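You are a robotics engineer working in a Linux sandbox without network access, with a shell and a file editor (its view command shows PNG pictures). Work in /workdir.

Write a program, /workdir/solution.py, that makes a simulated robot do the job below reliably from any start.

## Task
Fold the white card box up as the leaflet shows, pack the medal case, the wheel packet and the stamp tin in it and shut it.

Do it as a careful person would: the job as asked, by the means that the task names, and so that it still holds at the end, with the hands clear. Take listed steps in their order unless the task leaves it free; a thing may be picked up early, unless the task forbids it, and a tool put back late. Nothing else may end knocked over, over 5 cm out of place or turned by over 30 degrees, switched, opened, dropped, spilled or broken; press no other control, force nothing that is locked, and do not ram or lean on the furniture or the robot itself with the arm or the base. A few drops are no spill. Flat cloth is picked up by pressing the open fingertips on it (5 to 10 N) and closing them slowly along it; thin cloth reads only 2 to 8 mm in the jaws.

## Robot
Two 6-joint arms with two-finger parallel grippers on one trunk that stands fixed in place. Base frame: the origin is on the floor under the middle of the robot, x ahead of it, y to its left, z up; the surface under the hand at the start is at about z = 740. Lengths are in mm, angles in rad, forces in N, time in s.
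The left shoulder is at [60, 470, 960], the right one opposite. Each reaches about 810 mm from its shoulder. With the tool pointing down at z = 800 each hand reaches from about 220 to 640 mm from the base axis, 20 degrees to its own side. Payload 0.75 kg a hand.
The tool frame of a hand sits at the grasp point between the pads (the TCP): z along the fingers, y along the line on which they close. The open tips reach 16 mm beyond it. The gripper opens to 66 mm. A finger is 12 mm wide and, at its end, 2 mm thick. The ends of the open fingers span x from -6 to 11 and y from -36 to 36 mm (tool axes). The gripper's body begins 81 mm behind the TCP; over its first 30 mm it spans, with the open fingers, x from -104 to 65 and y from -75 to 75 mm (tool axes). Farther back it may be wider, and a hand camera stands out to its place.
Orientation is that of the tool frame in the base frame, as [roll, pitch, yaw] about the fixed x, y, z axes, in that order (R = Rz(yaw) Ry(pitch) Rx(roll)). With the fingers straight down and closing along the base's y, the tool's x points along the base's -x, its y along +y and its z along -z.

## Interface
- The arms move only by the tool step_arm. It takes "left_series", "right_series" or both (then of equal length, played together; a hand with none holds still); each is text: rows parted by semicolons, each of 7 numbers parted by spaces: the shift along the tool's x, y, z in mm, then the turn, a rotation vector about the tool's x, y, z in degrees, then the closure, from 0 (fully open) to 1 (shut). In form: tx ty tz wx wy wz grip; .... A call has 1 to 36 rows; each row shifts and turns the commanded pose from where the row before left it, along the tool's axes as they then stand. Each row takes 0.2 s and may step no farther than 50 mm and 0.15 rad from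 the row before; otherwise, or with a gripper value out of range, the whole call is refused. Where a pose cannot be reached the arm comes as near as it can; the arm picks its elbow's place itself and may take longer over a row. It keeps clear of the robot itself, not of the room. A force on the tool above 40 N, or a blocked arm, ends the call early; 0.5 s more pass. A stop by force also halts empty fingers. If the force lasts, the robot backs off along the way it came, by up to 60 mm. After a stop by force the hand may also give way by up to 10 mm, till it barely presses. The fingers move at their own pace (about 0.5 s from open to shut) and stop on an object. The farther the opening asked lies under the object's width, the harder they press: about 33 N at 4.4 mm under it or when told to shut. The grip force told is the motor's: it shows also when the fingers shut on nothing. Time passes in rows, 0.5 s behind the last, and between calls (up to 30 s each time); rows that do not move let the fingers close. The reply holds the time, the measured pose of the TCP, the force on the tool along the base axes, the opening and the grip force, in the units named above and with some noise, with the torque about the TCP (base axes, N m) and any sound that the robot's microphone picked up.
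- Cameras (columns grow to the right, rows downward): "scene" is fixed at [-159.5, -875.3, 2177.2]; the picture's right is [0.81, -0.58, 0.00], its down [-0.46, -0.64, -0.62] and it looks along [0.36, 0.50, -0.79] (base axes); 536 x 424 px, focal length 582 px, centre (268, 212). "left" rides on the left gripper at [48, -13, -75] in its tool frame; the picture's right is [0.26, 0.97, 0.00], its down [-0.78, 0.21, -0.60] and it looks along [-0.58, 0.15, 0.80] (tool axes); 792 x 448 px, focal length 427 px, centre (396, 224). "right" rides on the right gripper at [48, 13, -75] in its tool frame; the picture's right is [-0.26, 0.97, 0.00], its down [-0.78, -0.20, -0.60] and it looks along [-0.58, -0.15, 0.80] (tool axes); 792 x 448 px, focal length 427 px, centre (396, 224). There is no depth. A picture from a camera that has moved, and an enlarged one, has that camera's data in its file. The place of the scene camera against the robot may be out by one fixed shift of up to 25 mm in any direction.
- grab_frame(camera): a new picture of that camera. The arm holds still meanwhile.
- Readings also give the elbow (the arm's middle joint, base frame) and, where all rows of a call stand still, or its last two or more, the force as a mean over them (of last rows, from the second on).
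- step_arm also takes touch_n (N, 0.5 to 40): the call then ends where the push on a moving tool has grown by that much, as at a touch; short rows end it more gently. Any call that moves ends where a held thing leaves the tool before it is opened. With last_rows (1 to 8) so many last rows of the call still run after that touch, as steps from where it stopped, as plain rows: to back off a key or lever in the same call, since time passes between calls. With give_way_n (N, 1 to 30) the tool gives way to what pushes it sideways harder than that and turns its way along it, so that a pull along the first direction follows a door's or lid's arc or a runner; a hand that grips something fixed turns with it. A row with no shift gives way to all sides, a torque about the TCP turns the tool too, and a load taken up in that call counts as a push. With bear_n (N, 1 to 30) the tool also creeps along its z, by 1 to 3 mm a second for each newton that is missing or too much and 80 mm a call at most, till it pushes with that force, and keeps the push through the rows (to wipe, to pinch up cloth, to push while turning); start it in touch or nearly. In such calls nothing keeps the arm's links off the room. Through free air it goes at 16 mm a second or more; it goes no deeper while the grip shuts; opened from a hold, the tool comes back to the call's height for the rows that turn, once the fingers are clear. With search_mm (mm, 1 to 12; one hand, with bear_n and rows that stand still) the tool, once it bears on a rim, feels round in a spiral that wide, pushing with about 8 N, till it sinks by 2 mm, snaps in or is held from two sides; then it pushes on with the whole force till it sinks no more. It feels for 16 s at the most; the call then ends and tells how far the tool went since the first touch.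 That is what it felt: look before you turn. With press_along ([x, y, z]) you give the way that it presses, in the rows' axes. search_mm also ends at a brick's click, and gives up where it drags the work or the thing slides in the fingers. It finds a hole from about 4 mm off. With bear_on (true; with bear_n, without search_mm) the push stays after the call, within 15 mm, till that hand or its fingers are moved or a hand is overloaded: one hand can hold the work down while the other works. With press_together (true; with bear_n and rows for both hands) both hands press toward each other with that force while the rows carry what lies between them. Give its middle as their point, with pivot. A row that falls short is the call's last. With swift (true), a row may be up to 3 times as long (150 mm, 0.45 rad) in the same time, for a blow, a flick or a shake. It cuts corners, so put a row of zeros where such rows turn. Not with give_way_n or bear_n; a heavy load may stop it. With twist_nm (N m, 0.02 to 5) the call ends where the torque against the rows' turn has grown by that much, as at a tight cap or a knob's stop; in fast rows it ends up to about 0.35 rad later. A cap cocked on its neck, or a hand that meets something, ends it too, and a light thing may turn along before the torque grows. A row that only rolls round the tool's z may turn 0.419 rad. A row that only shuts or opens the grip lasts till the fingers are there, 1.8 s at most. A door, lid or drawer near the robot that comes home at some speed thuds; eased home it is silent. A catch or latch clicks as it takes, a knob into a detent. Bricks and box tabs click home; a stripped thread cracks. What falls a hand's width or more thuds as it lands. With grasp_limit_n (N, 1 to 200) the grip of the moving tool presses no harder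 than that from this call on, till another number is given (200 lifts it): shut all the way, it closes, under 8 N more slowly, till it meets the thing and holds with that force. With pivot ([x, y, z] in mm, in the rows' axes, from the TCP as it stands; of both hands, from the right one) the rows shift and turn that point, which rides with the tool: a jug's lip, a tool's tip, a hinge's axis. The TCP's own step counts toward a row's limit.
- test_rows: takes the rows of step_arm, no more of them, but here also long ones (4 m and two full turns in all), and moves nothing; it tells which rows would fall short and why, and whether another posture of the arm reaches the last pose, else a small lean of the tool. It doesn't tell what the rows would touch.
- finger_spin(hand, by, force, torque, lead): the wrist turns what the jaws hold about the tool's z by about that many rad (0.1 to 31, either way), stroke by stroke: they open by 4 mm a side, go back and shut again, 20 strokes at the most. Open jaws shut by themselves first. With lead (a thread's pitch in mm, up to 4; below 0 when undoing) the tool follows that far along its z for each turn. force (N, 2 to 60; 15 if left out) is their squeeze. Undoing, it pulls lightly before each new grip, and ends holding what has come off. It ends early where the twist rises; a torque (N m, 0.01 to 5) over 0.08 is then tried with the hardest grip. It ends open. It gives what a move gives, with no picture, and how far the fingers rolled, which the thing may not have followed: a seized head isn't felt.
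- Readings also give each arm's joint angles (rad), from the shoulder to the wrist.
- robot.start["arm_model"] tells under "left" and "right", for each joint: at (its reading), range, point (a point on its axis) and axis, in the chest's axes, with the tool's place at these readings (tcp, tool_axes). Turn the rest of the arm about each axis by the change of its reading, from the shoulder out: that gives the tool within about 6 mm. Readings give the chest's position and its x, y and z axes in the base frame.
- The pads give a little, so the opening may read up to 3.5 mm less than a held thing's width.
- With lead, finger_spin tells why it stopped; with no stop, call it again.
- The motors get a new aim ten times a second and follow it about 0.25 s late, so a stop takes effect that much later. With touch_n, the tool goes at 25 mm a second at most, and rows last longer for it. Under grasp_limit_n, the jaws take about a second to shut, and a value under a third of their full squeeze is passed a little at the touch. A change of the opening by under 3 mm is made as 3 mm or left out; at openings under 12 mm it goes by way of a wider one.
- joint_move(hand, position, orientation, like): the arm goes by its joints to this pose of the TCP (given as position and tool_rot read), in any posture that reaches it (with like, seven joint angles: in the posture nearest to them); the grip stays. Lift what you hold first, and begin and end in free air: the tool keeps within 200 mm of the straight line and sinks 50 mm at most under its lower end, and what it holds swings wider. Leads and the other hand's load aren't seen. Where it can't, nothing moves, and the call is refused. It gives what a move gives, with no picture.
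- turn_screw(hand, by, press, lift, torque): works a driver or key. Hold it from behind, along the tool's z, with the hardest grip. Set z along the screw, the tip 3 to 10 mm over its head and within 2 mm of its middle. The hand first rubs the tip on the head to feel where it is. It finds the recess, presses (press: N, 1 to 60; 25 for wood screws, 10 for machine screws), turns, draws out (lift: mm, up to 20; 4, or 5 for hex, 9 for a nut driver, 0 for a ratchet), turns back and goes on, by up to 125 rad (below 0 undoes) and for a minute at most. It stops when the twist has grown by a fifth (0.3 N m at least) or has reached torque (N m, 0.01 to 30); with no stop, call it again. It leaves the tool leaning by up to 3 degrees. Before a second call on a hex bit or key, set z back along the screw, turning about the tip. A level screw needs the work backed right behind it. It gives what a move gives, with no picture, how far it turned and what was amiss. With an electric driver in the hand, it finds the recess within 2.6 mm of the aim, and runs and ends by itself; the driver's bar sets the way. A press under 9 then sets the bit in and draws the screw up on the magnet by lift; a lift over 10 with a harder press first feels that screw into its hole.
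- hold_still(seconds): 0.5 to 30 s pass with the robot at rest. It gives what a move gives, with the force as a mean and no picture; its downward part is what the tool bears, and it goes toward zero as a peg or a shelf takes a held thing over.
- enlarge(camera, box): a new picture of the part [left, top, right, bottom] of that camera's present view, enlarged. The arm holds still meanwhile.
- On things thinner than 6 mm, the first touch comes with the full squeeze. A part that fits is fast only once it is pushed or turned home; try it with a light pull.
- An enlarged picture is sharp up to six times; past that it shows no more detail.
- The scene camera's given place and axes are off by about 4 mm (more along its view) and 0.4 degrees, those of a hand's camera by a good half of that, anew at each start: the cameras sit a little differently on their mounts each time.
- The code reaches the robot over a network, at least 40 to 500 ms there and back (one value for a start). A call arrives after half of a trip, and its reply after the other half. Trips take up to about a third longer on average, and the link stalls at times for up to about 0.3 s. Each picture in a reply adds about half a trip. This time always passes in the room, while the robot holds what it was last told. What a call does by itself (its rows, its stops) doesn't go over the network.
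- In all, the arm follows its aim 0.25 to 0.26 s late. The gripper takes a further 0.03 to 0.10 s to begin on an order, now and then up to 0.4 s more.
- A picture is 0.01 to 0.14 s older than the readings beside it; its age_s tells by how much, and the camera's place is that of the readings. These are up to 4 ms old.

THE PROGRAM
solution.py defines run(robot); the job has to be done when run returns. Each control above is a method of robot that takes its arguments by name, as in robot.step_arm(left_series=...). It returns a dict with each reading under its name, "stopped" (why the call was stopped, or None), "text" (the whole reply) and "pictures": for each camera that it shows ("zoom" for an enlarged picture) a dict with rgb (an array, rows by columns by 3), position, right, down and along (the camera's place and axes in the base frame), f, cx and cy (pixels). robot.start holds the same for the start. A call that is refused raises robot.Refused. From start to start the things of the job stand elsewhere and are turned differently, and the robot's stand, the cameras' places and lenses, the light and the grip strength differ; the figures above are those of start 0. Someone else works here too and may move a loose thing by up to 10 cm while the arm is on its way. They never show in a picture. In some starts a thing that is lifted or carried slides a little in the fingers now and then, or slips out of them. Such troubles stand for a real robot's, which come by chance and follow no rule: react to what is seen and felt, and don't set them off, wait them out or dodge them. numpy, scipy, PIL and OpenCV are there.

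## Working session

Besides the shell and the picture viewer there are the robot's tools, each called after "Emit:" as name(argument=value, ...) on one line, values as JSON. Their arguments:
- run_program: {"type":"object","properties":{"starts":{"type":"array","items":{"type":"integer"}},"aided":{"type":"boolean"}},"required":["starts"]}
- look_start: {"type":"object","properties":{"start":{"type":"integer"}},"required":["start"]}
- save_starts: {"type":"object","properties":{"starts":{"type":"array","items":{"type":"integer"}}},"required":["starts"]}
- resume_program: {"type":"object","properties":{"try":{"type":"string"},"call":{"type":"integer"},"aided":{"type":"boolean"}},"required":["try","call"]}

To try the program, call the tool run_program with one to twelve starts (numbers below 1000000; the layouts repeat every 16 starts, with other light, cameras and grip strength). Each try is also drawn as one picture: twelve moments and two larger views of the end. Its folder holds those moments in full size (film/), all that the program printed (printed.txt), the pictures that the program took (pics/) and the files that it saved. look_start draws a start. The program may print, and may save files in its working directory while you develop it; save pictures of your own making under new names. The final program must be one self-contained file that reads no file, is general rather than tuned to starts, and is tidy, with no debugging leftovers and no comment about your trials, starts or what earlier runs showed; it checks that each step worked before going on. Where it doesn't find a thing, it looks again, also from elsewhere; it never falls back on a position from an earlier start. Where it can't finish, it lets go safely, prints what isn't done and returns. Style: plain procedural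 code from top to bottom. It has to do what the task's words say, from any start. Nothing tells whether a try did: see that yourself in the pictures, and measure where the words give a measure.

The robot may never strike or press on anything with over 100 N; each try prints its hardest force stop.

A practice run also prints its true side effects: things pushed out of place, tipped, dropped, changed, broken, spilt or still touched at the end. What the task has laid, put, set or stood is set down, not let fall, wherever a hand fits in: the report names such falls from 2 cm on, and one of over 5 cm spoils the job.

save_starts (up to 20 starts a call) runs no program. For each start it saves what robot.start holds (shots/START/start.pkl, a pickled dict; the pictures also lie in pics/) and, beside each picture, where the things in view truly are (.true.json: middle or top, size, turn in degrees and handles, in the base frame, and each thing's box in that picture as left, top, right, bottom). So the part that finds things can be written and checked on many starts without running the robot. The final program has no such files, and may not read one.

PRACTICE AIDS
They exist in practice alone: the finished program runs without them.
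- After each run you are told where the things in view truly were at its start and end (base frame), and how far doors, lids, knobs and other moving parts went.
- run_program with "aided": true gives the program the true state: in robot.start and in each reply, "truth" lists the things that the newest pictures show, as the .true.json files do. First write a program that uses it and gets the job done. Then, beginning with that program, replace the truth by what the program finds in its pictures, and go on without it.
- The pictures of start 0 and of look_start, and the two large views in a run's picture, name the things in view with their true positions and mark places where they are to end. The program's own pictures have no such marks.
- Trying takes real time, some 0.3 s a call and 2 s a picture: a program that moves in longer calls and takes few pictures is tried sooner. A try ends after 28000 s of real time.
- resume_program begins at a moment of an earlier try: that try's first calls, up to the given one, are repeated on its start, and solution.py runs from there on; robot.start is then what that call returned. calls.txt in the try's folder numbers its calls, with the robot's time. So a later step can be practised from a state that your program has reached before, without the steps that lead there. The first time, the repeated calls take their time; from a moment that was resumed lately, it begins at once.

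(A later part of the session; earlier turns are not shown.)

```bash
cd /workdir/dev; cat a_base.py b_model.py d_motion.py e_box.py
```

```text
import cv2
import numpy as np
from scipy.optimize import least_squares
from scipy.spatial.transform import Rotation

# ---------------------------------------------------------------- geometry and kinematics

HANDS = ('left', 'right')
SIDE = {'left': 1, 'right': -1}
TABLE = 740.0
TIP = 16.0                                  # the finger tips reach this far beyond the TCP
UPPER, FORE, WRIST = np.hypot(60, 300), 300.0, 200.0
LIMITS = np.array([[-3.0, 3.0], [-1.75, 1.18], [0.3, 3.05], [-2.95, 2.95], [-1.75, 2.1], [-2.9, 2.9]])
UP = np.array([0.0, 0.0, 1.0])

state = {}                                  # everything that is known about the robot and the room


class Trouble(Exception):
    """A step that could not be done."""


def vec(*values):
    return np.array(values, float)


def unit(v):
    return np.asarray(v, float) / np.linalg.norm(v)


def rot_x(a):
    c, s = np.cos(a), np.sin(a)
    return np.array([[1, 0, 0], [0, c, -s], [0, s, c]])


def rot_y(a):
    c, s = np.cos(a), np.sin(a)
    return np.array([[c, 0, s], [0, 1, 0], [-s, 0, c]])


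def rot_z(a):
    c, s = np.cos(a), np.sin(a)
    return np.array([[c, -s, 0], [s, c, 0], [0, 0, 1]])


def rot(v):
    return cv2.Rodrigues(np.asarray(v, float))[0]


def rot_vector(R):
    return Rotation.from_matrix(R).as_rotvec()


def wrap(a):
    return (a + np.pi) % (2 * np.pi) - np.pi


def axes(z, y):
    """Tool axes with the fingers along z, closing as nearly along y as they can."""
    z = unit(z)
    y = unit(y - z * np.dot(y, z))
    return np.column_stack([np.cross(y, z), y, z])


def shoulder(hand):
    return vec(60, 470 * SIDE[hand], 960)


def forward(hand, q):
    """TCP and tool axes for six joint angles."""
    s = SIDE[hand]
    R = rot_z(-s * q[0]) @ rot_y(q[1])
    p = shoulder(hand) + R @ vec(60, 0, 300)
    R = R @ rot_y(q[2] - np.pi / 2)
    p = p + FORE * R[:, 0]
    R = R @ rot_x(-s * q[3]) @ rot_y(q[4]) @ rot_x(-s * q[5])
    return p + WRIST * R[:, 0], R @ rot_y(np.pi / 2)


def inverse(hand, p, R, like=None, strict=True):
    """Joint angles for a pose of the TCP, or None where it is out of reach."""
    s = SIDE[hand]
    w = p - WRIST * R[:, 2] - shoulder(hand)
    d = np.linalg.norm(w)
    if strict and not 150 < d < UPPER + FORE:
        return None
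    turn, lean = np.arctan2(w[1], w[0]), np.arctan2(np.hypot(w[0], w[1]), w[2])
    upper = lean - np.arccos(np.clip((UPPER ** 2 + d * d - FORE ** 2) / (2 * UPPER * d), -1, 1))
    fore = lean + np.arccos(np.clip((FORE ** 2 + d * d - UPPER ** 2) / (2 * FORE * d), -1, 1))
    upper -= np.arctan2(60, 300)
    M = (rot_z(turn) @ rot_y(fore - np.pi / 2)).T @ R @ rot_y(-np.pi / 2)
    both = [vec(-s * turn, upper, fore - upper, -s * np.arctan2(k * M[1, 0], -k * M[2, 0]),
                k * np.arccos(np.clip(M[0, 0], -1, 1)), -s * np.arctan2(k * M[0, 1], k * M[0, 2])) for k in (1, -1)]
    q = both[0] if like is None else min(both, key=lambda q: np.abs(q - like)[3:5].sum())
    return q if not strict or np.all((q > LIMITS[:, 0]) & (q < LIMITS[:, 1])) else None


# ---------------------------------------------------------------- the card blank
# Box frame: origin on the table under the middle of the base, y toward the lid, z up.

CARD = 3.0


def mirrored(outline):
    return [(-x, y) for x, y in outline][::-1]


def symmetric(half):
    return half + mirrored(half)


SIDE_WALL = [(86.6, -78.2), (134.6, -78.2), (134.6, 78.2), (86.6, 78.2)]
FRONT_EAR = [(89.9, -138.6), (122.4, -138.6), (132.4, -118.8), (132.4, -78.2), (89.9, -78.2)]
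BACK_EAR = [(89.9, 78.2), (132.4, 78.2), (132.4, 113.7), (122.4, 133.6), (89.9, 133.6)]
WING = [(81.9, 136.4), (89.5, 137.5), (97.8, 142.8), (105.8, 151.6), (113.8, 163.8), (121.9, 179.8),
        (121.9, 260.6), (81.9, 276.4)]
SLOT = [(29.2, -77.8), (29.2, -73.2), (66.2, -73.2), (66.2, -77.8)]
# name: the panel it hangs on, a point on the crease, the crease's direction, the outline when flat
PANELS = {
    'base': (None, None, None, symmetric([(86.6, -81.5), (86.6, 81.7)])),
    'side+': ('base', (86.6, 0), (0, -1), SIDE_WALL),
    'side-': ('base', (-86.6, 0), (0, 1), mirrored(SIDE_WALL)),
    'front ear+': ('side+', (0, -78.2), (-1, 0), FRONT_EAR),
    'front ear-': ('side-', (0, -78.2), (-1, 0), mirrored(FRONT_EAR)),
    'back ear+': ('side+', (0, 78.2), (1, 0), BACK_EAR),
    'back ear-': ('side-', (0, 78.2), (1, 0), mirrored(BACK_EAR)),
    'front': ('base', (0, -81.5), (-1, 0), symmetric([(88, -129.5), (88, -88.5), (86.3, -81.5)])),
    'top': ('front', (0, -129.5), (-1, 0), symmetric([(83.6, -136.3), (83.6, -129.5)])),
    'inner': ('top', (0, -136.3), (-1, 0), symmetric([(29.6, -182.8), (32.2, -185.8), (63, -185.8), (65.3, -182.8),
                                                      (80.5, -182.8), (83.6, -143), (83.6, -136.3)])),
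    'back': ('base', (0, 81.7), (1, 0), symmetric([(86.5, 81.7), (86.5, 129.7)])),
    'lid': ('back', (0, 129.7), (1, 0), symmetric([(82.6, 129.7), (82.6, 282.8)])),
    'wing+': ('lid', (81.9, 0), (0, -1), WING),
    'wing-': ('lid', (-81.9, 0), (0, 1), mirrored(WING)),
    'flap': ('lid', (0, 282.8), (1, 0), symmetric([(77, 282.8), (65, 322.8)])),
}
NAMES = list(PANELS)


def panel_frames(folds):
    """Rotation and shift of each panel in the box frame, for fold angles in degrees."""
    frames = {}
    for name, (parent, point, direction, _) in PANELS.items():
        if parent is None:
            frames[name] = np.eye(3), vec(0, 0, CARD / 2)
            continue
        R, t = frames[parent]
        a, c = np.radians(folds.get(name, 0.0)), vec(*point, 0)
        Q = rot_x(a * direction[0]) if direction[0] else rot_y(a * direction[1])
        frames[name] = R @ Q, t + R @ (c - Q @ c)
    return frames


def within(outline, points):
    x, y = points[..., 0], points[..., 1]
    result = np.zeros(x.shape, bool)
    for (x0, y0), (x1, y1) in zip(outline, outline[1:] + outline[:1]):
        if y0 != y1:
            result ^= ((y0 > y) != (y1 > y)) & (x < (x1 - x0) * (y - y0) / (y1 - y0) + x0)
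    return result


def edge_samples():
    """Points along all panel edges: panel, place, outward normal, whether cut, whether beside a slit."""
    rows = []
    for index, name in enumerate(NAMES):
        for outline in [PANELS[name][3]] + ([SLOT, mirrored(SLOT)] if name == 'base' else []):
            for a, b in zip(np.array(outline), np.array(outline[1:] + outline[:1])):
                length = np.linalg.norm(b - a)
                d, count = (b - a) / length, int((length - 2) / 4)
                rows += [[index, *(a + d * (1 + (k + 0.5) / count * (length - 2))), 0, d[1], -d[0], 0]
                         for k in range(count)]
    rows = np.array(rows)
    place, normal = rows[:, 1:4], rows[:, 4:]
    joined = np.any([within(p[3], place + normal) for p in PANELS.values()], axis=0)
    slit = np.any([within(p[3], place + 6 * normal) for p in PANELS.values()], axis=0)
    cut = ~joined | within(SLOT, np.c_[np.abs((place + normal)[:, 0]), (place + normal)[:, 1]])
    return rows[:, 0].astype(int), place, normal, cut, slit


EDGE_PANEL, EDGE_PLACE, EDGE_NORMAL, EDGE_CUT, EDGE_SLIT = edge_samples()


def box_frame(box):
    """Rotation and origin of the box frame for a box at (x, y, yaw)."""
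    return rot_z(box[2]), vec(box[0], box[1], TABLE)


# ---------------------------------------------------------------- moving

# How far each joint comes to rest from its command, after moving up and after moving down.
LAG_RISING = np.radians([-0.08, 0.40, 0.03, -0.30, -0.17, -0.10])
LAG_FALLING = np.radians([0.08, 1.75, 0.80, 0.13, 0.18, 0.15])
STIFFNESS = vec(72, 265, 240, 70, 70, 20) * 1000      # of the joints, in N mm a radian
NO_PUSH = np.zeros(3)


def joints_now(hand):
    q = read_joints(hand)
    return q + joint_error(q, state['errors'][hand])


def pose_now(hand):
    return forward(hand, joints_now(hand))


def pose_aimed(hand):
    return forward(hand, state['aim'][hand])


def give(hand, q, push):
    """How far the joints give when the finger tips push with this force."""
    tips = [p + TIP * R[:, 2] for p, R in (forward(hand, q + d) for d in np.vstack([np.zeros(6), 1e-4 * np.eye(6)]))]
    return (np.array(tips[1:]) - tips[0]) / 1e-4 @ push / STIFFNESS


def closure(opening):
    return float(np.clip(1 - opening / 66.0, 0, 1))


def take_over(hand):
    """Carry on from where the hand is, its command being its reading."""
    state['command'][hand] = read_pose(hand)
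    state['aim'][hand] = joints_now(hand)
    state['lag'][hand] = np.zeros(6)
    state['push'][hand] = NO_PUSH


def anchor(hand):
    """Make the hand's command known, by ordering it to where it is."""
    take_over(hand)
    reply = state['reply']
    state['reply'] = state['robot'].joint_move(hand=hand, position=list(reply[hand + '_position']),
                                               orientation=list(reply[hand + '_tool_rot']),
                                               like=list(reply[hand + '_joint angles']))


def play(paths, **options):
    """Run paths of (true joint angles, opening, push), one entry a row; gives the reason of a stop, or None."""
    count = max(len(path) for path in paths.values())
    for first in range(0, count, 36):
        series, after = {}, {}
        for hand, path in paths.items():
            (p, R), aim, lag, rows = state['command'][hand], state['aim'][hand], state['lag'][hand], []
            for k in range(first, min(first + 36, count)):
                q, opening, push = path[min(k, len(path) - 1)]
                lag = np.clip(lag - 4 * (q - aim), LAG_RISING, LAG_FALLING) if np.any(q != aim) else lag
                p1, R1 = forward(hand, q - joint_error(q, state['errors'][hand]) - lag + give(hand, q, push))
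                rows.append(np.r_[R.T @ (p1 - p), np.degrees(rot_vector(R.T @ R1)), closure(opening)])
                p, R, aim = p1, R1, q
            series[hand + '_series'] = '; '.join(' '.join('%.3f' % v for v in row) for row in rows)
            after[hand] = dict(command=(p, R), aim=aim, lag=lag, opening=opening, push=push)
        state['reply'] = state['robot'].step_arm(**series, **options)
        for hand in paths:
            for key, value in after[hand].items():
                state[key][hand] = value
        stopped = state['reply']['stopped']
        if stopped:
            for hand in paths:
                take_over(hand)
            return stopped
    return None


def straight_path(hand, poses, step=8.0, start=None):
    """Rows through poses (TCP, axes, opening, push) along straight lines, step mm a row."""
    q, opening, push = start or (state['aim'][hand], state['opening'][hand], state['push'][hand])
    path = []
    for p1, R1, opening1, push1 in poses:
        p0, R0 = forward(hand, q)
        turn = rot_vector(R0.T @ R1)
        count = int(np.ceil(max(np.linalg.norm(p1 - p0) / step, np.linalg.norm(turn) / min(0.11, step / 70),
                                np.linalg.norm(push1 - push) / 4, 0.5)))
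        for s in np.arange(1, count + 1) / count:
            q1 = inverse(hand, p0 + s * (p1 - p0), R0 @ rot(s * turn), like=q)
            if q1 is None or np.abs(q1 - q).max() > 0.6:
                raise Trouble('the %s hand cannot reach %s' % (hand, np.round(p1)))
            q = q1
            path.append((q, opening + s * (opening1 - opening), push + s * (push1 - push)))
        opening, push = opening1, push1
    return path


def swing_path(hand, goal, opening=None, start=None):
    """Rows that go to the joint angles goal, all joints together."""
    q, opening0, _ = start or (state['aim'][hand], state['opening'][hand], NO_PUSH)
    opening = opening0 if opening is None else opening
    for count in range(1, 200):
        qs = [q + (goal - q) * k / count for k in range(count + 1)]
        poses = [forward(hand, each) for each in qs]
        if all(np.linalg.norm(b[0] - a[0]) < 30 and np.trace(a[1].T @ b[1]) > 1 + 2 * np.cos(0.11)
               for a, b in zip(poses, poses[1:])):
            break
    return [(each, opening, NO_PUSH) for each in qs[1:]]


def move(hand, *poses, step=8.0, **options):
    return play({hand: straight_path(hand, poses, step)}, **options)


def park_joints(hand):
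    return inverse(hand, vec(330, 450 * SIDE[hand], 1010), axes(-UP, vec(0, 1, 0)))


def begin(robot):
    state.update(robot=robot, reply=robot.start, command={}, aim={}, lag={}, opening={}, push={},
                 errors={'scene': np.zeros(6), 'left': np.zeros(15), 'right': np.zeros(15)})
    for hand in HANDS:
        state['opening'][hand] = 66.0
        anchor(hand)


# ---------------------------------------------------------------- finding the blank and calibrating on it


def camera_pose(hand, target, distance, heading, tilt, roll):
    """Tool pose that aims the hand's camera at target; the fingers lean by tilt toward heading."""
    R = rot_z(heading) @ rot_y(-tilt) @ rot_z(roll) @ axes(-UP, vec(0, 1, 0))
    s = SIDE[hand]
    return target - R @ (distance * vec(-0.58, 0.15 * s, 0.80) + vec(48, -13 * s, -75)), R


def zoomed_scene(centre, radius):
    """An enlarged scene picture of the space round centre."""
    view = state['scene']
    corners = centre + radius * np.array([[x, y, z] for x in (-1, 1) for y in (-1, 1) for z in (0, 0.3)])
    uv = project(view_camera(view), corners)
    height, width = view['rgb'].shape[:2]
    low, high = np.maximum(uv.min(0), 0), np.minimum(uv.max(0), [width, height])
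    return take_view('scene', [int(v) for v in (*low, *high)])


def calibrate():
    play({hand: swing_path(hand, park_joints(hand)) for hand in HANDS})
    state['scene'] = take_view('scene')
    state['box'], score = search_blank(state['scene'])
    print('blank', state['box'], score)
    R, origin = box_frame(state['box'])
    ties = [match_flat(zoomed_scene(origin + R @ vec(0, 68, 0), 230), state['box'], 0.008)]
    ties = [t for t in ties if t]
    rng = np.random.default_rng(0)
    for hand in HANDS:
        taken = []
        for _ in range(7):
            R, origin = box_frame(state['box'])
            options = []
            for _ in range(400):
                target = origin + R @ vec(rng.uniform(-40, 40), rng.uniform(-60, 200), 0)
                p, T = camera_pose(hand, target, rng.uniform(260, 400), rng.uniform(-np.pi, np.pi),
                                   rng.uniform(0, 0.8), rng.uniform(-np.pi, np.pi))
                q = inverse(hand, p, T)
                if q is not None and 0.35 < q[4] and abs(q[3]) < 1.2 and abs(q[5]) < 2.3 and p[2] > 880 \
                        and 270 < p[0] < 470 and SIDE[hand] * p[1] > -150 and (T @ vec(-0.58, 0, 0.8))[2] < -0.72:
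                    options.append(q)
            reference = taken or [park_joints(hand)]
            spread = [min(np.linalg.norm((q - o) * [2, 2, 2, 1.5, 1.5, 0.7]) for o in reference) for q in options]
            goal = options[int(np.argmax(spread) if taken else np.argmin(spread))]
            taken.append(goal)
            play({hand: swing_path(hand, goal)})
            state['reply'] = state['robot'].hold_still(seconds=0.5)
            known = sum(t['name'] == hand for t in ties)
            tie = match_flat(take_view(hand), state['box'], 0.16 if known < 2 else 0.06)
            if tie:
                ties.append(tie)
                print(hand, len(tie['uv']), np.round(adjust(ties), 2))
                state['aim'] = {each: joints_now(each) for each in HANDS}
            else:
                print(hand, 'no match')
        play({hand: swing_path(hand, park_joints(hand))})
    state['ties'] = ties
    print('box', state['box'][:2], np.degrees(state['box'][2]))
    for k, e in state['errors'].items():
        print(k, e[:3], np.degrees(e[3:]))


# ---------------------------------------------------------------- poses in the box frame


def at(tip, z, y, opening=0.0, push=NO_PUSH):
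    """Pose with the finger tips at tip, pointing along z and closing along y, all in the box frame."""
    R, origin = box_frame(state['box'])
    T = R @ axes(z, y)
    return origin + R @ vec(*tip) - TIP * T[:, 2], T, opening, R @ push
```

```bash
cd /workdir/dev; cat c_vision.py dbg.py mk.sh x4.py dry.py
```

```text
# ---------------------------------------------------------------- cameras


def project(camera, points):
    place, R, f, cx, cy = camera
    d = (points - place) @ R
    depth = np.maximum(d[..., 2], 1.0)
    return np.stack([cx - 0.5 + f * d[..., 0] / depth, cy - 0.5 + f * d[..., 1] / depth], -1)


def sample(image, uv):
    return cv2.remap(image, uv[..., 0].astype('f4'), uv[..., 1].astype('f4'), cv2.INTER_LINEAR)


def read_pose(hand):
    reply = state['reply']
    return (vec(*reply[hand + '_position']), Rotation.from_euler('xyz', reply[hand + '_tool_rot']).as_matrix())


def read_joints(hand):
    coarse = np.delete(state['reply'][hand + '_joint angles'], 2)
    return inverse(hand, *read_pose(hand), like=coarse, strict=False)


def take_view(name, window=None):
    """A new picture, with what is needed to work out where it was taken from."""
    robot = state['robot']
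    if window is None:
        picture = robot.grab_frame(camera=name)['pictures'][name]
    else:
        picture = robot.enlarge(camera=name, box=window)['pictures']['zoom']
    rgb = cv2.GaussianBlur(picture['rgb'].astype('f4'), (0, 0), 0.8)
    R = Rotation.from_matrix(np.column_stack([picture['right'], picture['down'], picture['along']])).as_matrix()
    view = {'name': name, 'rgb': rgb, 'lens': (picture['f'], picture['cx'], picture['cy']),
            'place': vec(*picture['position']), 'axes': R}
    if name in HANDS:
        p, T = read_pose(name)
        view.update(joints=read_joints(name), place=T.T @ (view['place'] - p), axes=T.T @ R)
    bright = cv2.morphologyEx(rgb.max(2), cv2.MORPH_CLOSE, np.ones((9, 9)))
    view['clear'] = cv2.erode((bright > 0.42 * np.percentile(bright, 85)).astype('f4'), np.ones((3, 3)))
    return view


def joint_error(q, errors):
    """What to add to the joint readings: a fixed offset each, and a sag that grows with the load of the arm's weight."""
    wrist = 0.6 * np.sin(q[1] + q[2] + q[4] * np.cos(q[3]))
    elbow = 3.3 * np.sin(q[1] + q[2]) + wrist
    top = 5.5 * np.sin(q[1] + 0.2) + elbow
    return errors[6:12] + vec(0, errors[12] * (top - 7), errors[13] * (elbow - 3), 0, errors[14] * wrist, 0)


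def view_camera(view, errors=None):
    """The camera of a view, corrected by the errors of its mount and of the arm's joint readings."""
    errors = state['errors'][view['name']] if errors is None else errors
    place, R = view['place'] + errors[:3], rot(errors[3:6]) @ view['axes']
    if view['name'] in HANDS:
        p, T = forward(view['name'], view['joints'] + joint_error(view['joints'], errors))
        place, R = p + T @ place, T @ R
    return (place, R) + view['lens']


def whiteness(view):
    """+1 on white card, -1 on the wooden table, 0 where the robot hides both."""
    rgb, clear = view['rgb'], view['clear']
    ratio = (rgb[..., 2] + 5) / (rgb[..., 0] + 5)
    seen = ratio[(clear > 0) & (ratio < 1.25)]
    limit = np.clip(np.mean(np.percentile(seen, [8, 92])), 0.55, 0.75) if seen.size else 0.65
    return np.clip((ratio - limit) * 8, -1, 1).astype('f4') * clear


def table_grid(step):
    y, x = np.meshgrid(np.arange(-760, 760, step), np.arange(60, 860, step))
    return np.stack([x, y, np.full(x.shape, TABLE + CARD)], -1).astype(float)


def search_blank(view):
    """Best match of the flat blank's outline anywhere on the table: (x, y, yaw) and its score."""
    step, half = 4.0, 76
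    grid = table_grid(step)
    image = np.pad(sample(whiteness(view), project(view_camera(view), grid)), half)
    best, middle = (-1.0, None), vec(0, 68, 0)
    for yaw in np.radians(np.arange(0, 360, 3)):
        shape = np.zeros((2 * half + 1, 2 * half + 1), 'u1')
        for panel in PANELS.values():
            corners = (np.pad(panel[3], ((0, 0), (0, 1))) - middle) @ rot_z(yaw).T
            cv2.fillPoly(shape, [np.round((corners[:, 1::-1] / step + half) * 16).astype('i4')], 1, shift=4)
        ring = np.ones((7, 7), 'u1')
        template = 2.0 * shape - cv2.dilate(shape, ring) - 0.85 * cv2.erode(shape, ring)
        score = cv2.matchTemplate(image, template.astype('f4'), cv2.TM_CCORR) / np.abs(template).sum()
        at = np.unravel_index(score.argmax(), score.shape)
        if score[at] > best[0]:
            best = score[at], vec(*(grid[at] - rot_z(yaw) @ middle)[:2], wrap(yaw))
    return best[1], best[0]


def match_edges(view, camera, points, outward, along, reach):
    """Look across each edge point for the step from card to something darker."""
    uv = project(camera, points)
    t = project(camera, points + along) - uv
    n = np.c_[t[:, 1], -t[:, 0]] / (np.linalg.norm(t, axis=1)[:, None] + 1e-9)
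    n *= np.sign(((project(camera, points + outward) - uv) * n).sum(1))[:, None]
    s = np.arange(-reach - 2, reach + 2.1, 0.5)
    lines = uv[:, None] + s[:, None] * n[:, None]
    blue, clear = sample(view['rgb'][..., 2], lines), sample(view['clear'], lines) > 0.99
    fall = (blue[:, :-2] - blue[:, 2:]) * clear[:, :-2] * clear[:, 2:]
    k, i = np.clip(fall.argmax(1), 1, fall.shape[1] - 2), np.arange(len(uv))
    a, b, c = fall[i, k - 1], fall[i, k], fall[i, k + 1]
    offset = s[k + 1] + 0.5 * np.clip(0.5 * (a - c) / (a - 2 * b + c - 1e-6), -1, 1)
    found = (b > 6) & (a > 0) & (c > 0) & (np.abs(offset) < reach + 0.5)
    return uv + offset[:, None] * n, n, found


def match_flat(view, box, swing):
    """Tie the flat blank's outline to a view whose aim may be off by swing (rad); None if that fails."""
    R, origin = box_frame(box)
    local = EDGE_PLACE[EDGE_CUT] + CARD * UP
    points, outward, open_edge = local @ R.T + origin, EDGE_NORMAL[EDGE_CUT] @ R.T, ~EDGE_SLIT[EDGE_CUT]
    place, A, *lens = view_camera(view)
    white = cv2.GaussianBlur(whiteness(view), (0, 0), 2.5)
    tilts = np.arange(-swing, swing + 1e-6, 5 / lens[0])
    best = (-1e9, None)
    for roll in np.arange(-round(swing / 0.04), round(swing / 0.04) + 1) * 0.04:
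        turns = np.array([A @ vec(a, b, roll) for a in tilts for b in tilts])
        aims = Rotation.from_rotvec(turns).as_matrix() @ A
        score = sum(sign * sample(white, project((place, aims, *lens), (points - 4 * sign * outward)[open_edge])).sum(1)
                    for sign in (1, -1))
        if score.max() > best[0]:
            best = score.max(), turns[score.argmax()]

    def camera(x):
        return (place + x[:3], rot(x[3:] / 200) @ A, *lens)

    x = np.r_[0, 0, 0, best[1] * 200]
    for reach in (20, 14, 10, 6, 4, 3, 3):
        uv, n, found = match_edges(view, camera(x), points, outward, np.cross(UP, outward), reach)
        found &= open_edge | (reach < 8)
        if found.sum() < 60:
            return None
        fit = least_squares(lambda x: np.r_[((project(camera(x), points[found]) - uv[found]) * n[found]).sum(1),
                                            0.02 * x[:3]], x, loss='cauchy', f_scale=max(0.5, reach / 6))
        x = fit.x
    good = np.flatnonzero(found)[np.abs(fit.fun[:-3]) < 1.2]
    if len(good) < max(60, 0.85 * found.sum()):
        return None
    tie = {key: view[key] for key in view if key not in ('rgb', 'clear')}
    tie.update(points=local[good], uv=uv[good], normals=n[good])
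    return tie


ERROR_SPREAD = np.r_[2.5, 2.5, 2.5, np.radians([0.2, 0.2, 0.2, 1.0, 0.3, 0.4, 1.5, 1.5, 4.0, 0.1, 0.1, 0.3])]
SCENE_SPREAD = np.r_[15, 15, 15, np.radians([0.5, 0.5, 0.5])]


def adjust(ties):
    """Solve for the blank's place and the errors of all cameras and joints; gives each tie's misfit in pixels."""
    scale = np.r_[50, 50, 0.2, SCENE_SPREAD, ERROR_SPREAD, ERROR_SPREAD]

    def unpack(x):
        x = x * scale
        return state['box'] + x[:3], {'scene': x[3:9], 'left': x[9:24], 'right': x[24:]}

    def misfits(x):
        box, errors = unpack(x)
        R, origin = box_frame(box)
        return [((project(view_camera(t, errors[t['name']]), t['points'] @ R.T + origin) - t['uv'])
                 * t['normals']).sum(1) for t in ties]

    x = np.r_[0, 0, 0, state['errors']['scene'], state['errors']['left'], state['errors']['right']] / scale
    fit = least_squares(lambda x: np.concatenate([m * np.sqrt(40 / len(m)) for m in misfits(x)] + [x]), x,
                        loss='soft_l1')
    result = [np.sqrt(np.mean(m ** 2)) for m in misfits(fit.x)]
    state['box'], state['errors'] = unpack(fit.x)
    return result


import pickle, base64, time
np.set_printoptions(precision=2, suppress=True, linewidth=200)
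SHORT={'left side':'side-','right side':'side+','left front ear':'front ear-','right front ear':'front ear+','left back ear':'back ear-','right back ear':'back ear+','front wall':'front','wall top':'top','inner wall':'inner','back wall':'back','lid':'lid','left lid wing':'wing-','right lid wing':'wing+','lid flap':'flap'}
_calls=[0]
def truth():
    f={};b=None
    for t in state['reply'].get('truth',[]):
        if t['name']=='white card box': b=t
        elif 'now' in t: f[SHORT[t['name'][15:]]]=t['now']
    return b,f
def say(tag,*hands):
    b,f=truth(); r=state['reply']; s='[%s] t=%.0f '%(tag,r['clock'])
    R,o=box_frame(state['box'])
    for h in hands:
        p,T=pose_now(h); pa,_=pose_aimed(h)
        s+='%s tip %s err %s F %s op %.0f sq %.0f| '%(h[0],np.round(R.T@(p+TIP*T[:,2]-o),1),np.round(R.T@(p-pa),1),np.round(R.T@r[h+'_ft_force']),r[h+'_opening'],r[h+'_finger_force'])
    if b: s+='box %s %s tilt %s '%([int(v) for v in b['centre']],int(b['yaw']),b['tilt'])
    s+=' '.join('%s=%d'%(k,round(v)) for k,v in sorted(f.items()) if abs(v)>=1)
    for l in r['text'].split('\n'):
        if 'sound' in l or 'heard' in l or 'click' in l: s+=' SOUND '+l
    if r['stopped']: s+=' STOP '+r['stopped']
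    print(s)
def save(tag):
    d={k:v for k,v in state.items() if k not in('robot','reply')}
    if 'scene' in d: d['scene']={k:(v if k not in('rgb','clear') else np.zeros(v.shape[:2],bool)) for k,v in d['scene'].items()}
    d['clock']=state['reply']['clock']
    pickle.dump(d,open('state_%s.pkl'%tag,'wb')); print('saved',tag,state['reply']['clock'])
def load(robot):
    import zlib
    state.update(pickle.loads(zlib.decompress(base64.b64decode(STATE)))); state['robot']=robot; state['reply']=robot.start; state.setdefault('push',{h:NO_PUSH for h in HANDS})
    if 'left_position' not in robot.start: state['reply']=robot.hold_still(seconds=0.5)
def lean(deg,heading):
    """z direction: leaning by deg toward heading (deg, box frame)"""
    a,h=np.radians(deg),np.radians(heading); return vec(np.sin(a)*np.cos(h),np.sin(a)*np.sin(h),-np.cos(a))
def go(hand,pose,**o):
    q=inverse(hand,pose[0],pose[1]); assert q is not None,('unreachable',hand,pose[0])
    return play({hand:swing_path(hand,q,pose[2])},**o)
def snap(radius=170,c=(0,0,0)):
    R,o=box_frame(state['box']); return zoomed_scene(o+R@vec(*c),radius)
def still(t=0.5): state['reply']=state['robot'].hold_still(seconds=t)
def angles(tag,*h):
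    if 'truth' in state['reply']: pass
    r=state['robot'].grab_frame(camera='scene'); still(); say(tag,*h)
def padpose(point,z,y,opening,finger,push=NO_PUSH):
    """pose with the tip of one finger's pad (finger=+1: the one at +y) at point"""
    T=axes(z,y); return at(vec(*point)-finger*opening/2*T[:,1],z,y,opening,push)
LOG=[]
_play=play
def play(paths,**o):
    s=_play(paths,**o); r=state['reply']
    if not s:
        for h in paths:
            q=read_joints(h); LOG.append((h,q,inverse(h,*state['command'][h],like=q,strict=False),vec(*r[h+'_ft_force']),vec(*r[h+'_ft_torque'])))
    return s
def savelog(): pickle.dump(LOG,open('log.pkl','wb'))
def tipb(h,finger=0):
    R,o=box_frame(state['box']); p,T=pose_now(h); return R.T@(p+TIP*T[:,2]+finger*state['reply'][h+'_opening']/2*T[:,1]-o)
def tpoint(name,x,y):
    Q,t=panel_frames(truth()[1])[name]; return Q@vec(x,y,-1.5)+t
#!/bin/bash
# usage: mk.sh EXP.py [run_dir_prefix state_tag]
cd /workdir/dev; cat a_base.py b_model.py c_vision.py d_motion.py $(ls e_*.py f_*.py g_*.py 2>/dev/null) dbg.py > L.py
cp L.py ../solution.py
if [ -n "$2" ]; then python3 - "$2" "$3" >> ../solution.py <<'P'
import sys,glob,base64,zlib,pickle
d=glob.glob('/workdir/runs/'+sys.argv[1]+'*')[0]; b=open(d+'/state_%s.pkl'%sys.argv[2],'rb').read()
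print('STATE=%r'%base64.b64encode(zlib.compress(b)).decode())
t=pickle.loads(b)['clock']
c=[l.split() for l in open(d+'/calls.txt')]; c=[l for l in c if len(l)>3 and l[3] in('step_arm','hold_still','joint_move')]
m=min(c,key=lambda l:abs(float(l[1])-t)); print('resume',d.split('/')[-1],m,t,file=sys.stderr)
P
fi
cat "$1" >> ../solution.py; python3 -m py_compile ../solution.py
def run(robot):
    load(robot)
    X=vec(1,0,0); Y=vec(0,1,0)
    hold=lambda z,f=0,fx=0: at((45,20,z),lean(35,-90),-X,66,vec(fx,0,-f))
    go('left',hold(60)); 
    move('left',hold(12)); move('left',hold(4),hold(4,20,-3),step=3); say('hold','left')
    Q=rot_y(np.radians(-35)); zr=Q@lean(0,90)
    pad=lambda x,z,f=(0,0),op=30: padpose((x,-20,z),zr,-Q@X,op,1,vec(f[0],0,f[1]))
    def rec(t): print(t,np.round(tipb("right",1),1),'F',np.round(rot_z(-state['box'][2])@state['reply']['right_ft_force']),'FL',np.round(rot_z(-state['box'][2])@state['reply']['left_ft_force']),truth()[1].get('side-'),truth()[0]['centre'][:2],truth()[0]['yaw'])
    def arc(a,r=48,f=9,e=1.5,op=30): a=np.radians(a); return pad(-86.6-r*np.cos(a)-e*np.sin(a),1.5+r*np.sin(a)-e*np.cos(a),(f*np.cos(a),-f*np.sin(a)),op)
    go('right',pad(-140,60))
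    move('right',pad(-140,6),step=6); move('right',pad(-140,0,(0,-3)),step=3); rec('dn')
    move('right',pad(-135,0,(8,-3)),step=3); rec('push')
    for a in(8,14): move('right',arc(a,f=8),step=3); rec('arc %d'%a)
    move('right',arc(6,f=5),pad(-140,3),pad(-140,0,(0,-3)),step=3); rec('back')
    move('right',pad(-132,0,(8,-3)),step=3); rec('push')
    for a in(8,16,24,32,40,50,60): move('right',arc(a,45,f=4),step=3); rec('arc %d'%a)
    move('right',*[arc(a,45,f=0) for a in(50,40,30,20)],step=3); rec('off')
    snap(100,(-100,0,0)); save('a')
import sys,runpy,numpy as np,io,contextlib
from scipy.spatial.transform import Rotation as Ro
g=runpy.run_path('/workdir/solution.py'); G=g['run'].__globals__; state=G['state']
class Fake:
    class Refused(Exception): pass
    def __init__(s): s.start={}; s.t=0; s.pose=None
    def rep(s):
        if s.pose is None: s.pose={h:[state['command'][h][0].copy(),state['command'][h][1].copy(),state['opening'][h]] for h in('left','right')}
        r={'clock':s.t,'stopped':None,'text':'','truth':[{'name':'white card box','centre':[0,0,0],'yaw':0,'tilt':0}]}
        for h,(p,R,o) in s.pose.items():
            q=G['inverse'](h,p,R,like=state['aim'][h],strict=False)
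            r.update({h+'_position':list(p),h+'_tool_rot':list(Ro.from_matrix(R).as_euler('xyz')),h+'_ft_force':np.zeros(3),h+'_ft_torque':np.zeros(3),h+'_opening':o,h+'_finger_force':0,h+'_joint angles':list(np.insert(q,2,0))})
        return r
    def hold_still(s,seconds): s.t+=seconds; return s.rep()
    def step_arm(s,**k):
        s.rep()
        for h in('left','right'):
            if h+'_series' in k:
                rows=np.array([[float(v) for v in r.split()] for r in k[h+'_series'].split(';')])
                assert len(rows)<=36 and np.linalg.norm(rows[:,:3],axis=1).max()<=50 and np.radians(np.linalg.norm(rows[:,3:6],axis=1)).max()<=.15,'refused'
                for r in rows:
                    p,R,_=s.pose[h]; s.pose[h]=[p+R@r[:3],R@G['rot'](np.radians(r[3:6])),66*(1-r[6])]
        s.t+=.2*len(rows)+.5
        return s.rep()
    def grab_frame(s,camera,box=None):
        p={'rgb':np.zeros((20,20,3),'u1'),'position':[0,0,2000],'right':[1,0,0],'down':[0,-1,0],'along':[0,0,-1],'f':500,'cx':10,'cy':10}
        return {'pictures':{camera:p,'zoom':p}}
    enlarge=grab_frame
import os; os.chdir('/tmp')
out=io.StringIO()
try:
    with contextlib.redirect_stdout(out): g['run'](Fake())
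    print('dry ok', state['reply']['clock'])
except Exception as e:
    import traceback; print(out.getvalue()[-400:]); print(''.join(traceback.format_exc().splitlines(True)[-9:]))
if len(sys.argv)>1: print(out.getvalue())
```

```bash
cd /workdir/dev; cat > x4.py <<'E'
def rows_to(hand,pose):
    q=inverse(hand,pose[0],pose[1])
    if q is None: return None
    p1,R1=forward(hand,q-joint_error(q,state['errors'][hand])); p,R=state['command'][hand]
    return ' '.join('%.3f'%v for v in np.r_[R.T@(p1-p),np.degrees(rot_vector(R.T@R1)),0.5]),q,p1-200*R1[:,2]
def run(robot):
    load(robot)
    X=vec(1,0,0); Y=vec(0,1,0)
    go('right',at((-100,-20,100),lean(10,0),-X,30))
    first=True
    for tilt in(20,27,35,45):
      for x in(-100,-140,-170):
        Q=rot_y(np.radians(-tilt)); zr=Q@lean(0,90)
        r=rows_to('right',padpose((x,-20,2),zr,-Q@X,30,1))
        if r is None: print(tilt,x,'no ik'); continue
        t=robot.test_rows(right_series=r[0])
        print(tilt,x,np.round(r[2]),np.round(r[1],2),t['text'][:400 if first else 220].replace('\n','|'))
        if first: print(t.keys())
        first=False
E
./mk.sh x4.py 009 cal; python3 /workdir/tools_truth.py | head -20
```

```text
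resume 009_start15 ['52', '126.4', 's', 'step_arm'] 126.4
Traceback (most recent call last):
  File "/workdir/tools_truth.py", line 5, in <module>
    for t in json.load(open(f'shots/{s}/pics/000_{c}.true.json'))['things']: T[t['name']]=t
                       ~~~~^^^^^^^^^^^^^^^^^^^^^^^^^^^^^^^^^^^^^
FileNotFoundError: [Errno 2] No such file or directory: 'shots/0/pics/000_scene.true.json'
```

Emit:
resume_program(try="009_start15", call=52, aided=true)

```text
start 15: the program ran to its end; ended at 134 s after 13 calls; force stops 0; side effects: none; picture: runs/028_start15/film.png
truly, at the start (base frame, mm): white card box middle [417.0, 15.0, 741.0], turned 21.0 degrees; medal case middle [570.0, -329.0, 750.0], turned -107.0 degrees; white card box inside top [416.0, 17.0, 743.0], turned 21.0 degrees; wheel packet middle [283.0, 394.0, 750.0], turned -119.0 degrees; stamp tin middle [459.0, -278.0, 749.0], turned -36.0 degrees; white card box back wall middle [379.0, 114.0, 741.0], turned to -0.0 degrees (shut 90.0, open 0.0); white card box left back ear middle [276.0, 73.0, 741.0], turned to 0.0 degrees (shut 90.0, open 0.0); white card box left front ear middle [353.0, -125.0, 741.0], turned to -0.0 degrees (shut 90.0, open 0.0); white card box lid middle [342.0, 207.0, 741.0], turned to 0.0 degrees (shut 90.0, open 0.0); white card box left lid wing middle [248.0, 174.0, 741.0], turned to 0.0 degrees (shut 90.0, open 0.0); white card box left side middle [314.0, -25.0, 741.0], turned to 0.0 degrees (shut 90.0, open 0.0); white card box front wall middle [455.0, -83.0, 741.0], turned to -0.0 degrees (shut 90.0, open 0.0); white card box right back ear middle [482.0, 153.0, 741.0], turned to 0.0 degrees (shut 90.0, open 0.0); white card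 box wall top middle [465.0, -109.0, 741.0], turned to -0.0 degrees (shut 90.0, open 0.0); white card box inner wall middle [475.0, -134.0, 741.0], turned to 0.0 degrees (shut 90.0, open 0.0); white card box right lid wing middle [435.0, 247.0, 741.0], turned to 0.0 degrees (shut 90.0, open 0.0)
truly, at the end (base frame, mm): white card box middle [417.0, 15.0, 741.0], turned 21.0 degrees; medal case middle [570.0, -329.0, 750.0], turned -107.0 degrees; white card box inside top [416.0, 17.0, 743.0], turned 21.0 degrees; wheel packet middle [283.0, 394.0, 750.0], turned -119.0 degrees; stamp tin middle [459.0, -278.0, 749.0], turned -36.0 degrees; white card box left side middle [314.0, -25.0, 741.0], turned to 0.0 degrees (shut 90.0, open 0.0); white card box left back ear middle [276.0, 73.0, 741.0], turned to 0.0 degrees (shut 90.0, open 0.0); white card box front wall middle [455.0, -83.0, 741.0], turned to -0.0 degrees (shut 90.0, open 0.0); white card box wall top middle [465.0, -109.0, 741.0], turned to -0.0 degrees (shut 90.0, open 0.0); white card box back wall middle [379.0, 114.0, 741.0], turned to -0.0 degrees (shut 90.0, open 0.0); white card box inner wall middle [475.0, -134.0, 741.0], turned to 0.0 degrees (shut 90.0, open 0.0); white card box right side middle [520.0, 55.0, 741.0], turned to 0.0 degrees (shut 90.0, open 0.0); white card box left lid wing middle [248.0, 174.0, 741.0], turned to 0.0 degrees (shut 90.0, open 0.0); white card box right front ear middle [559.0, -45.0, 741.0], turned to -0.0 degrees (shut 90.0, open 0.0); white card box right back ear middle [482.0, 153.0, 741.0], turned to 0.0 degrees (shut 90.0, open 0.0); white card box lid middle [342.0, 207.0, 741.0], turned to 0.0 degrees (shut 90.0, open 0.0)
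truly, parts that move: white card box back wall turns from 90 (shut) to 0 (open) degrees: -0 at the start, -0 to -0 on the way, -0 at the end; white card box left back ear turns from 90 (shut) to 0 (open) degrees: 0 at the start, 0 to 0 on the way, 0 at the end; white card box left front ear turns from 90 (shut) to 0 (open) degrees: -0 at the start, -0 to -0 on the way, -0 at the end; white card box lid turns from 90 (shut) to 0 (open) degrees: 0 at the start, 0 to 0 on the way, 0 at the end; white card box left lid wing turns from 90 (shut) to 0 (open) degrees: 0 at the start, 0 to 0 on the way, 0 at the end; white card box left side turns from 90 (shut) to 0 (open) degrees: 0 at the start, 0 to 0 on the way, 0 at the end; white card box front wall turns from 90 (shut) to 0 (open) degrees: -0 at the start, -0 to -0 on the way, -0 at the end; white card box right back ear turns from 90 (shut) to 0 (open) degrees: 0 at the start, 0 to 0 on the way, 0 at the end
20 -100 [263. -56. 950.] [ 1.08  0.69  1.62 -0.41  0.61 -0.53] every row is in reach
dict_keys(['stopped', 'text', 'every row is in reach', 'truth', 'pictures'])
20 -140 [226. -71. 950.] [ 1.14  0.62  1.76 -0.48  0.56 -0.4 ] every row is in reach
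20 -170 [198. -82. 950.] [ 1.2   0.58  1.85 -0.53  0.53 -0.29] right hand would fall short: row 1 (row 1: the arm would meet the robot's body; short by 21.0 mm and 0.017 rad; no clear posture reaches the last pose from here; it does with the tool turned by [-0.105, 0.244, 0.0] rad a
27 -100 [240. -66. 941.] [ 1.12  0.67  1.71 -0.69  0.52 -0.24] every row is in reach
27 -140 [203. -80. 941.] [ 1.19  0.61  1.84 -0.79  0.5  -0.07] every row is in reach
27 -170 [175. -92. 941.] [ 1.24  0.57  1.92 -0.85  0.49  0.05] right hand would fall short: row 1 (row 1: the arm would meet the robot's body; short by 32.0 mm and 0.07 rad; no clear posture reaches the last pose from here; it does with the tool turned by [-0.209, 0.489, 0.017] rad 
35 -100 [215. -76. 927.] [ 1.16  0.66  1.79 -1.1   0.49  0.19] every row is in reach
35 -140 [178. -90. 927.] [ 1.24  0.61  1.91 -1.18  0.5   0.35] right hand would fall short: row 1 (row 1: the arm would meet the robot's body; short by 21.0 mm and 0.07 rad; no clear posture reaches the last pose from here; it does with the tool turned by [-0.105, 0.244, 0.0] rad ab
35 -170 [ 150. -102.  927.] [ 1.3   0.58  1.99 -1.23  0.52  0.46] right hand would fall short: row 1 (row 1: the arm would meet the robot's body; short by 44.0 mm and 0.122 rad; no clear posture reaches the last pose from here)
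45 -100 [187. -87. 905.] [ 1.22  0.68  1.87 -1.55  0.57  0.67] every row is in reach
45 -140 [ 149. -102.  905.] [ 1.3   0.64  1.98 -1.58  0.61  0.79] right hand would fall short: row 1 (row 1: the arm would meet the robot's body; short by 36.0 mm and 0.175 rad; no clear posture reaches the last pose from here; it does with the tool turned by [-0.209, 0.489, 0.017] rad
45 -170 [ 121. -113.  905.] [ 1.37  0.61  2.05 -1.58  0.64  0.86] right hand would fall short: row 1 (row 1: the arm would meet the robot's body; short by 56.0 mm and 0.227 rad; no clear posture reaches the last pose from here)
```

```bash
cd /workdir/dev
cat > e_box.py <<'E'


# ---------------------------------------------------------------- poses in the box frame

X, Y = vec(1, 0, 0), vec(0, 1, 0)


def at(tip, z, y, opening=0.0, push=NO_PUSH):
    """Pose with the finger tips at tip, pointing along z and closing along y, all in the box frame."""
    R, origin = box_frame(state['box'])
    T = R @ axes(z, y)
    return origin + R @ vec(*tip) - TIP * T[:, 2], T, opening, R @ push
E
cat >> dbg.py <<'E'
def both(step=3,**poses):
    paths={h:straight_path(h,p,step) for h,p in poses.items()}
    return play(paths)
def boxF(h): return np.round(rot_z(-state['box'][2])@state['reply'][h+'_ft_force']).astype(int)
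def roll_for(hand,tip,z,y):
    c=[]
    for k in(1,-1):
        p,T,_,_=at(tip,z,k*y); q=inverse(hand,p,T)
        if q is not None: c.append((abs(q[5]),k))
    assert c,('no ik',hand,tip)
    return min(c)[1]
def corner(point,z,y,opening,finger,push=NO_PUSH):
    """lowest corner of a finger's pad tip at point"""
    T=axes(z,y); cx=9 if T[2,0]<-0.03 else -2 if T[2,0]>0.03 else 3.5
    return at(vec(*point)-finger*opening/2*T[:,1]-cx*T[:,0],z,y,opening,push)
def true_box():
    b,f=truth(); return np.array(b['centre'][:2]),b['yaw']
E
cat > x4.py <<'E'
def side_try(s,P,H,tilt,leanY,N,Hf=22,angs=(4,8,12,16,20,25),op=60,reps=2):
    d=1 if P=='right' else -1     # pusher leans toward d*Y
    hz=lean(30,-90*d); hk=roll_for(H,(s*40,25*d,4),hz,X)
    hold=lambda z,f=0,fx=0: at((s*40,25*d,z),hz,hk*X,66,vec(s*fx,0,-f))
    Q=rot_y(s*np.radians(tilt)); z=Q@lean(leanY,90*d); k=roll_for(P,(s*105,-35*d,4),z,Q@X)
    def pad(x,h,f=(0,0)): return corner((s*x,-35*d,h),z,k*Q@X,op,k*s,vec(-s*f[0],0,f[1]))
    def arc(a,f,t,r=48,e=1.2):
        a=np.radians(a); return pad(86.6+r*np.cos(a)+e*np.sin(a),1.5+r*np.sin(a)-e*np.cos(a),(f*np.cos(a)+t*np.sin(a),-f*np.sin(a)+t*np.cos(a)))
    name='side+' if s>0 else 'side-'
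    go(H,hold(60)); go(P,pad(142,60))
    both(6,**{H:[hold(10)],P:[pad(142,8)]})
    both(3,**{H:[hold(3),hold(3,Hf)],P:[pad(142,0,(0,-3))]})
    for rep in range(reps):
        both(3,**{H:[hold(3,Hf,N*.4)],P:[pad(134.6,0,(N,-3))]})
        o='%s tilt %d lean %d N %d: x %.1f z %.1f F%s H%s |'%(name,tilt,leanY,N,s*tipb(P,k*s)[0],tipb(P,k*s)[2],boxF(P),boxF(H))
        for a in angs:
            st=move(P,arc(a,N,min(a*.3,5)),step=3); o+=' %d:%s'%(a,truth()[1].get(name))
            if st: print(o,st); return
            if truth()[1].get(name,99)<a*.3 and a>6: break
        both(3,**{H:[hold(3,Hf)],P:[arc(a*.7,2,0),pad(142,6),pad(142,0,(0,-3))]})
        print(o,'rest',truth()[1].get(name),true_box())
    both(6,**{H:[hold(3),hold(60)],P:[pad(142,0),pad(142,70)]})
    play({h:swing_path(h,park_joints(h)) for h in HANDS})
def run(robot):
    load(robot)
    side_try(-1,'right','left',5,0,15)
    side_try(1,'left','right',5,25,15)
E
./mk.sh x4.py 009 cal; python3 dry.py
```

```text
dry ok 80.50000000000003resume 009_start15 ['52', '126.4', 's', 'step_arm'] 126.4
```

Emit:
resume_program(try="009_start15", call=52, aided=true)

```text
start 15: the program ran to its end; ended at 202 s after 28 calls; force stops 1, the hardest at 40 N; side effects: none; picture: runs/029_start15/film.png
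truly, at the start (base frame, mm): white card box middle [417.0, 15.0, 741.0], turned 21.0 degrees; medal case middle [570.0, -329.0, 750.0], turned -107.0 degrees; white card box inside top [416.0, 17.0, 743.0], turned 21.0 degrees; wheel packet middle [283.0, 394.0, 750.0], turned -119.0 degrees; stamp tin middle [459.0, -278.0, 749.0], turned -36.0 degrees; white card box back wall middle [379.0, 114.0, 741.0], turned to -0.0 degrees (shut 90.0, open 0.0); white card box left back ear middle [276.0, 73.0, 741.0], turned to 0.0 degrees (shut 90.0, open 0.0); white card box left front ear middle [353.0, -125.0, 741.0], turned to -0.0 degrees (shut 90.0, open 0.0); white card box lid middle [342.0, 207.0, 741.0], turned to 0.0 degrees (shut 90.0, open 0.0); white card box left lid wing middle [248.0, 174.0, 741.0], turned to 0.0 degrees (shut 90.0, open 0.0); white card box left side middle [314.0, -25.0, 741.0], turned to 0.0 degrees (shut 90.0, open 0.0); white card box front wall middle [455.0, -83.0, 741.0], turned to -0.0 degrees (shut 90.0, open 0.0); white card box right back ear middle [482.0, 153.0, 741.0], turned to 0.0 degrees (shut 90.0, open 0.0); white card box wall top middle [465.0, -109.0, 741.0], turned to -0.0 degrees (shut 90.0, open 0.0); white card box inner wall middle [475.0, -134.0, 741.0], turned to 0.0 degrees (shut 90.0, open 0.0); white card box right lid wing middle [435.0, 247.0, 741.0], turned to 0.0 degrees (shut 90.0, open 0.0)
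truly, at the end (base frame, mm): white card box middle [421.0, -6.0, 742.0], turned 22.0 degrees; medal case middle [570.0, -329.0, 750.0], turned -107.0 degrees; white card box inside top [420.0, -4.0, 743.0], turned 22.0 degrees; wheel packet middle [283.0, 394.0, 750.0], turned -119.0 degrees; stamp tin middle [459.0, -278.0, 749.0], turned -36.0 degrees; white card box lid flap middle [307.0, 274.0, 742.0], turned to 0.0 degrees (shut 90.0, open 0.0); white card box right lid wing middle [435.0, 226.0, 742.0], turned to 0.0 degrees (shut 90.0, open 0.0); white card box lid middle [343.0, 186.0, 742.0], turned to -0.0 degrees (shut 90.0, open 0.0); white card box left front ear middle [359.0, -147.0, 742.0], turned to 0.0 degrees (shut 90.0, open 0.0); white card box left lid wing middle [249.0, 150.0, 742.0], turned to 0.0 degrees (shut 90.0, open 0.0); white card box inner wall middle [481.0, -154.0, 742.0], turned to -0.0 degrees (shut 90.0, open 0.0); white card box wall top middle [471.0, -129.0, 742.0], turned to -0.0 degrees (shut 90.0, open 0.0)
truly, parts that move: white card box back wall turns from 90 (shut) to 0 (open) degrees: -0 at the start, -0 to 0.1 on the way, 0 at the end; white card box left back ear turns from 90 (shut) to 0 (open) degrees: 0 at the start, 0 to 0.1 on the way, 0.1 at the end; white card box left front ear turns from 90 (shut) to 0 (open) degrees: -0 at the start, -0 to -0 on the way, 0 at the end; white card box lid turns from 90 (shut) to 0 (open) degrees: 0 at the start, -0.1 to 0 on the way, -0 at the end; white card box left lid wing turns from 90 (shut) to 0 (open) degrees: 0 at the start, 0 to 0 on the way, 0 at the end; white card box left side turns from 90 (shut) to 0 (open) degrees: 0 at the start, 0 to 0 on the way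, 0 at the end; white card box front wall turns from 90 (shut) to 0 (open) degrees: -0 at the start, -0 to 0.1 on the way, 0.1 at the end; white card box right back ear turns from 90 (shut) to 0 (open) degrees: 0 at the start, 0 to 0.1 on the way, 0.1 at the end
side- tilt 5 lean 0 N 15: x 98.7 z 13.6 F[-9 -6  2] H[ 5 14 27] | 4:0.0 8:0.0 rest 0.0 (array([421.,  -3.]), 22.0)
side- tilt 5 lean 0 N 15: x 98.5 z 14.9 F[-8 -7  4] H[10  0 24] | 4:0.0 8:0.0 rest 0.0 (array([421.,  -4.]), 22.0)
side+ tilt 5 lean 25 N 15: x 101.9 z 7.7 F[ 15 -11  -1] H[-10  -2  21] | 4:-0.0 8:-0.0 rest 0.0 (array([421.,  -6.]), 22.0)
side+ tilt 5 lean 25 N 15: x 101.9 z 7.3 F[12 -6 -1] H[ 0  1 24] | 4:-0.0 8:-0.0 rest 0.0 (array([421.,  -6.]), 22.0)
```

```bash
cd /workdir; cat $(ls -d runs/* | tail -1)/printed.txt
```

```text
side- tilt 5 lean 0 N 15: x 98.7 z 13.6 F[-9 -6  2] H[ 5 14 27] | 4:0.0 8:0.0 rest 0.0 (array([421.,  -3.]), 22.0)
side- tilt 5 lean 0 N 15: x 98.5 z 14.9 F[-8 -7  4] H[10  0 24] | 4:0.0 8:0.0 rest 0.0 (array([421.,  -4.]), 22.0)
side+ tilt 5 lean 25 N 15: x 101.9 z 7.7 F[ 15 -11  -1] H[-10  -2  21] | 4:-0.0 8:-0.0 rest 0.0 (array([421.,  -6.]), 22.0)
side+ tilt 5 lean 25 N 15: x 101.9 z 7.3 F[12 -6 -1] H[ 0  1 24] | 4:-0.0 8:-0.0 rest 0.0 (array([421.,  -6.]), 22.0)
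```

```bash
cd /workdir; tail -32 runs/029_start15/calls.txt | cut -c1-150; ls runs/029_start15
```

```text
49 120.0 s step_arm
50 121.2 s hold_still
51 121.5 s grab_frame
52 126.4 s step_arm
53 130.6 s step_arm
54 135.6 s step_arm
55 140.0 s step_arm
56 142.7 s step_arm
57 145.5 s step_arm
58 146.7 s step_arm
59 147.8 s step_arm
60 150.6 s step_arm
61 152.2 s step_arm
62 153.4 s step_arm
63 154.6 s step_arm
64 157.4 s step_arm
65 161.4 s step_arm
66 166.0 s step_arm
67 170.8 s step_arm
68 175.0 s step_arm
69 177.6 s step_arm
70 180.2 s step_arm
71 181.8 s step_arm
72 183.0 s step_arm
73 184.1 s step_arm
74 186.7 s step_arm
75 188.4 s step_arm
76 189.6 s step_arm
77 190.7 s step_arm
78 193.3 s step_arm
79 197.3 s step_arm
80 202.2 s step_arm
calls.txt
film
film.png
printed.txt
solution.py
```

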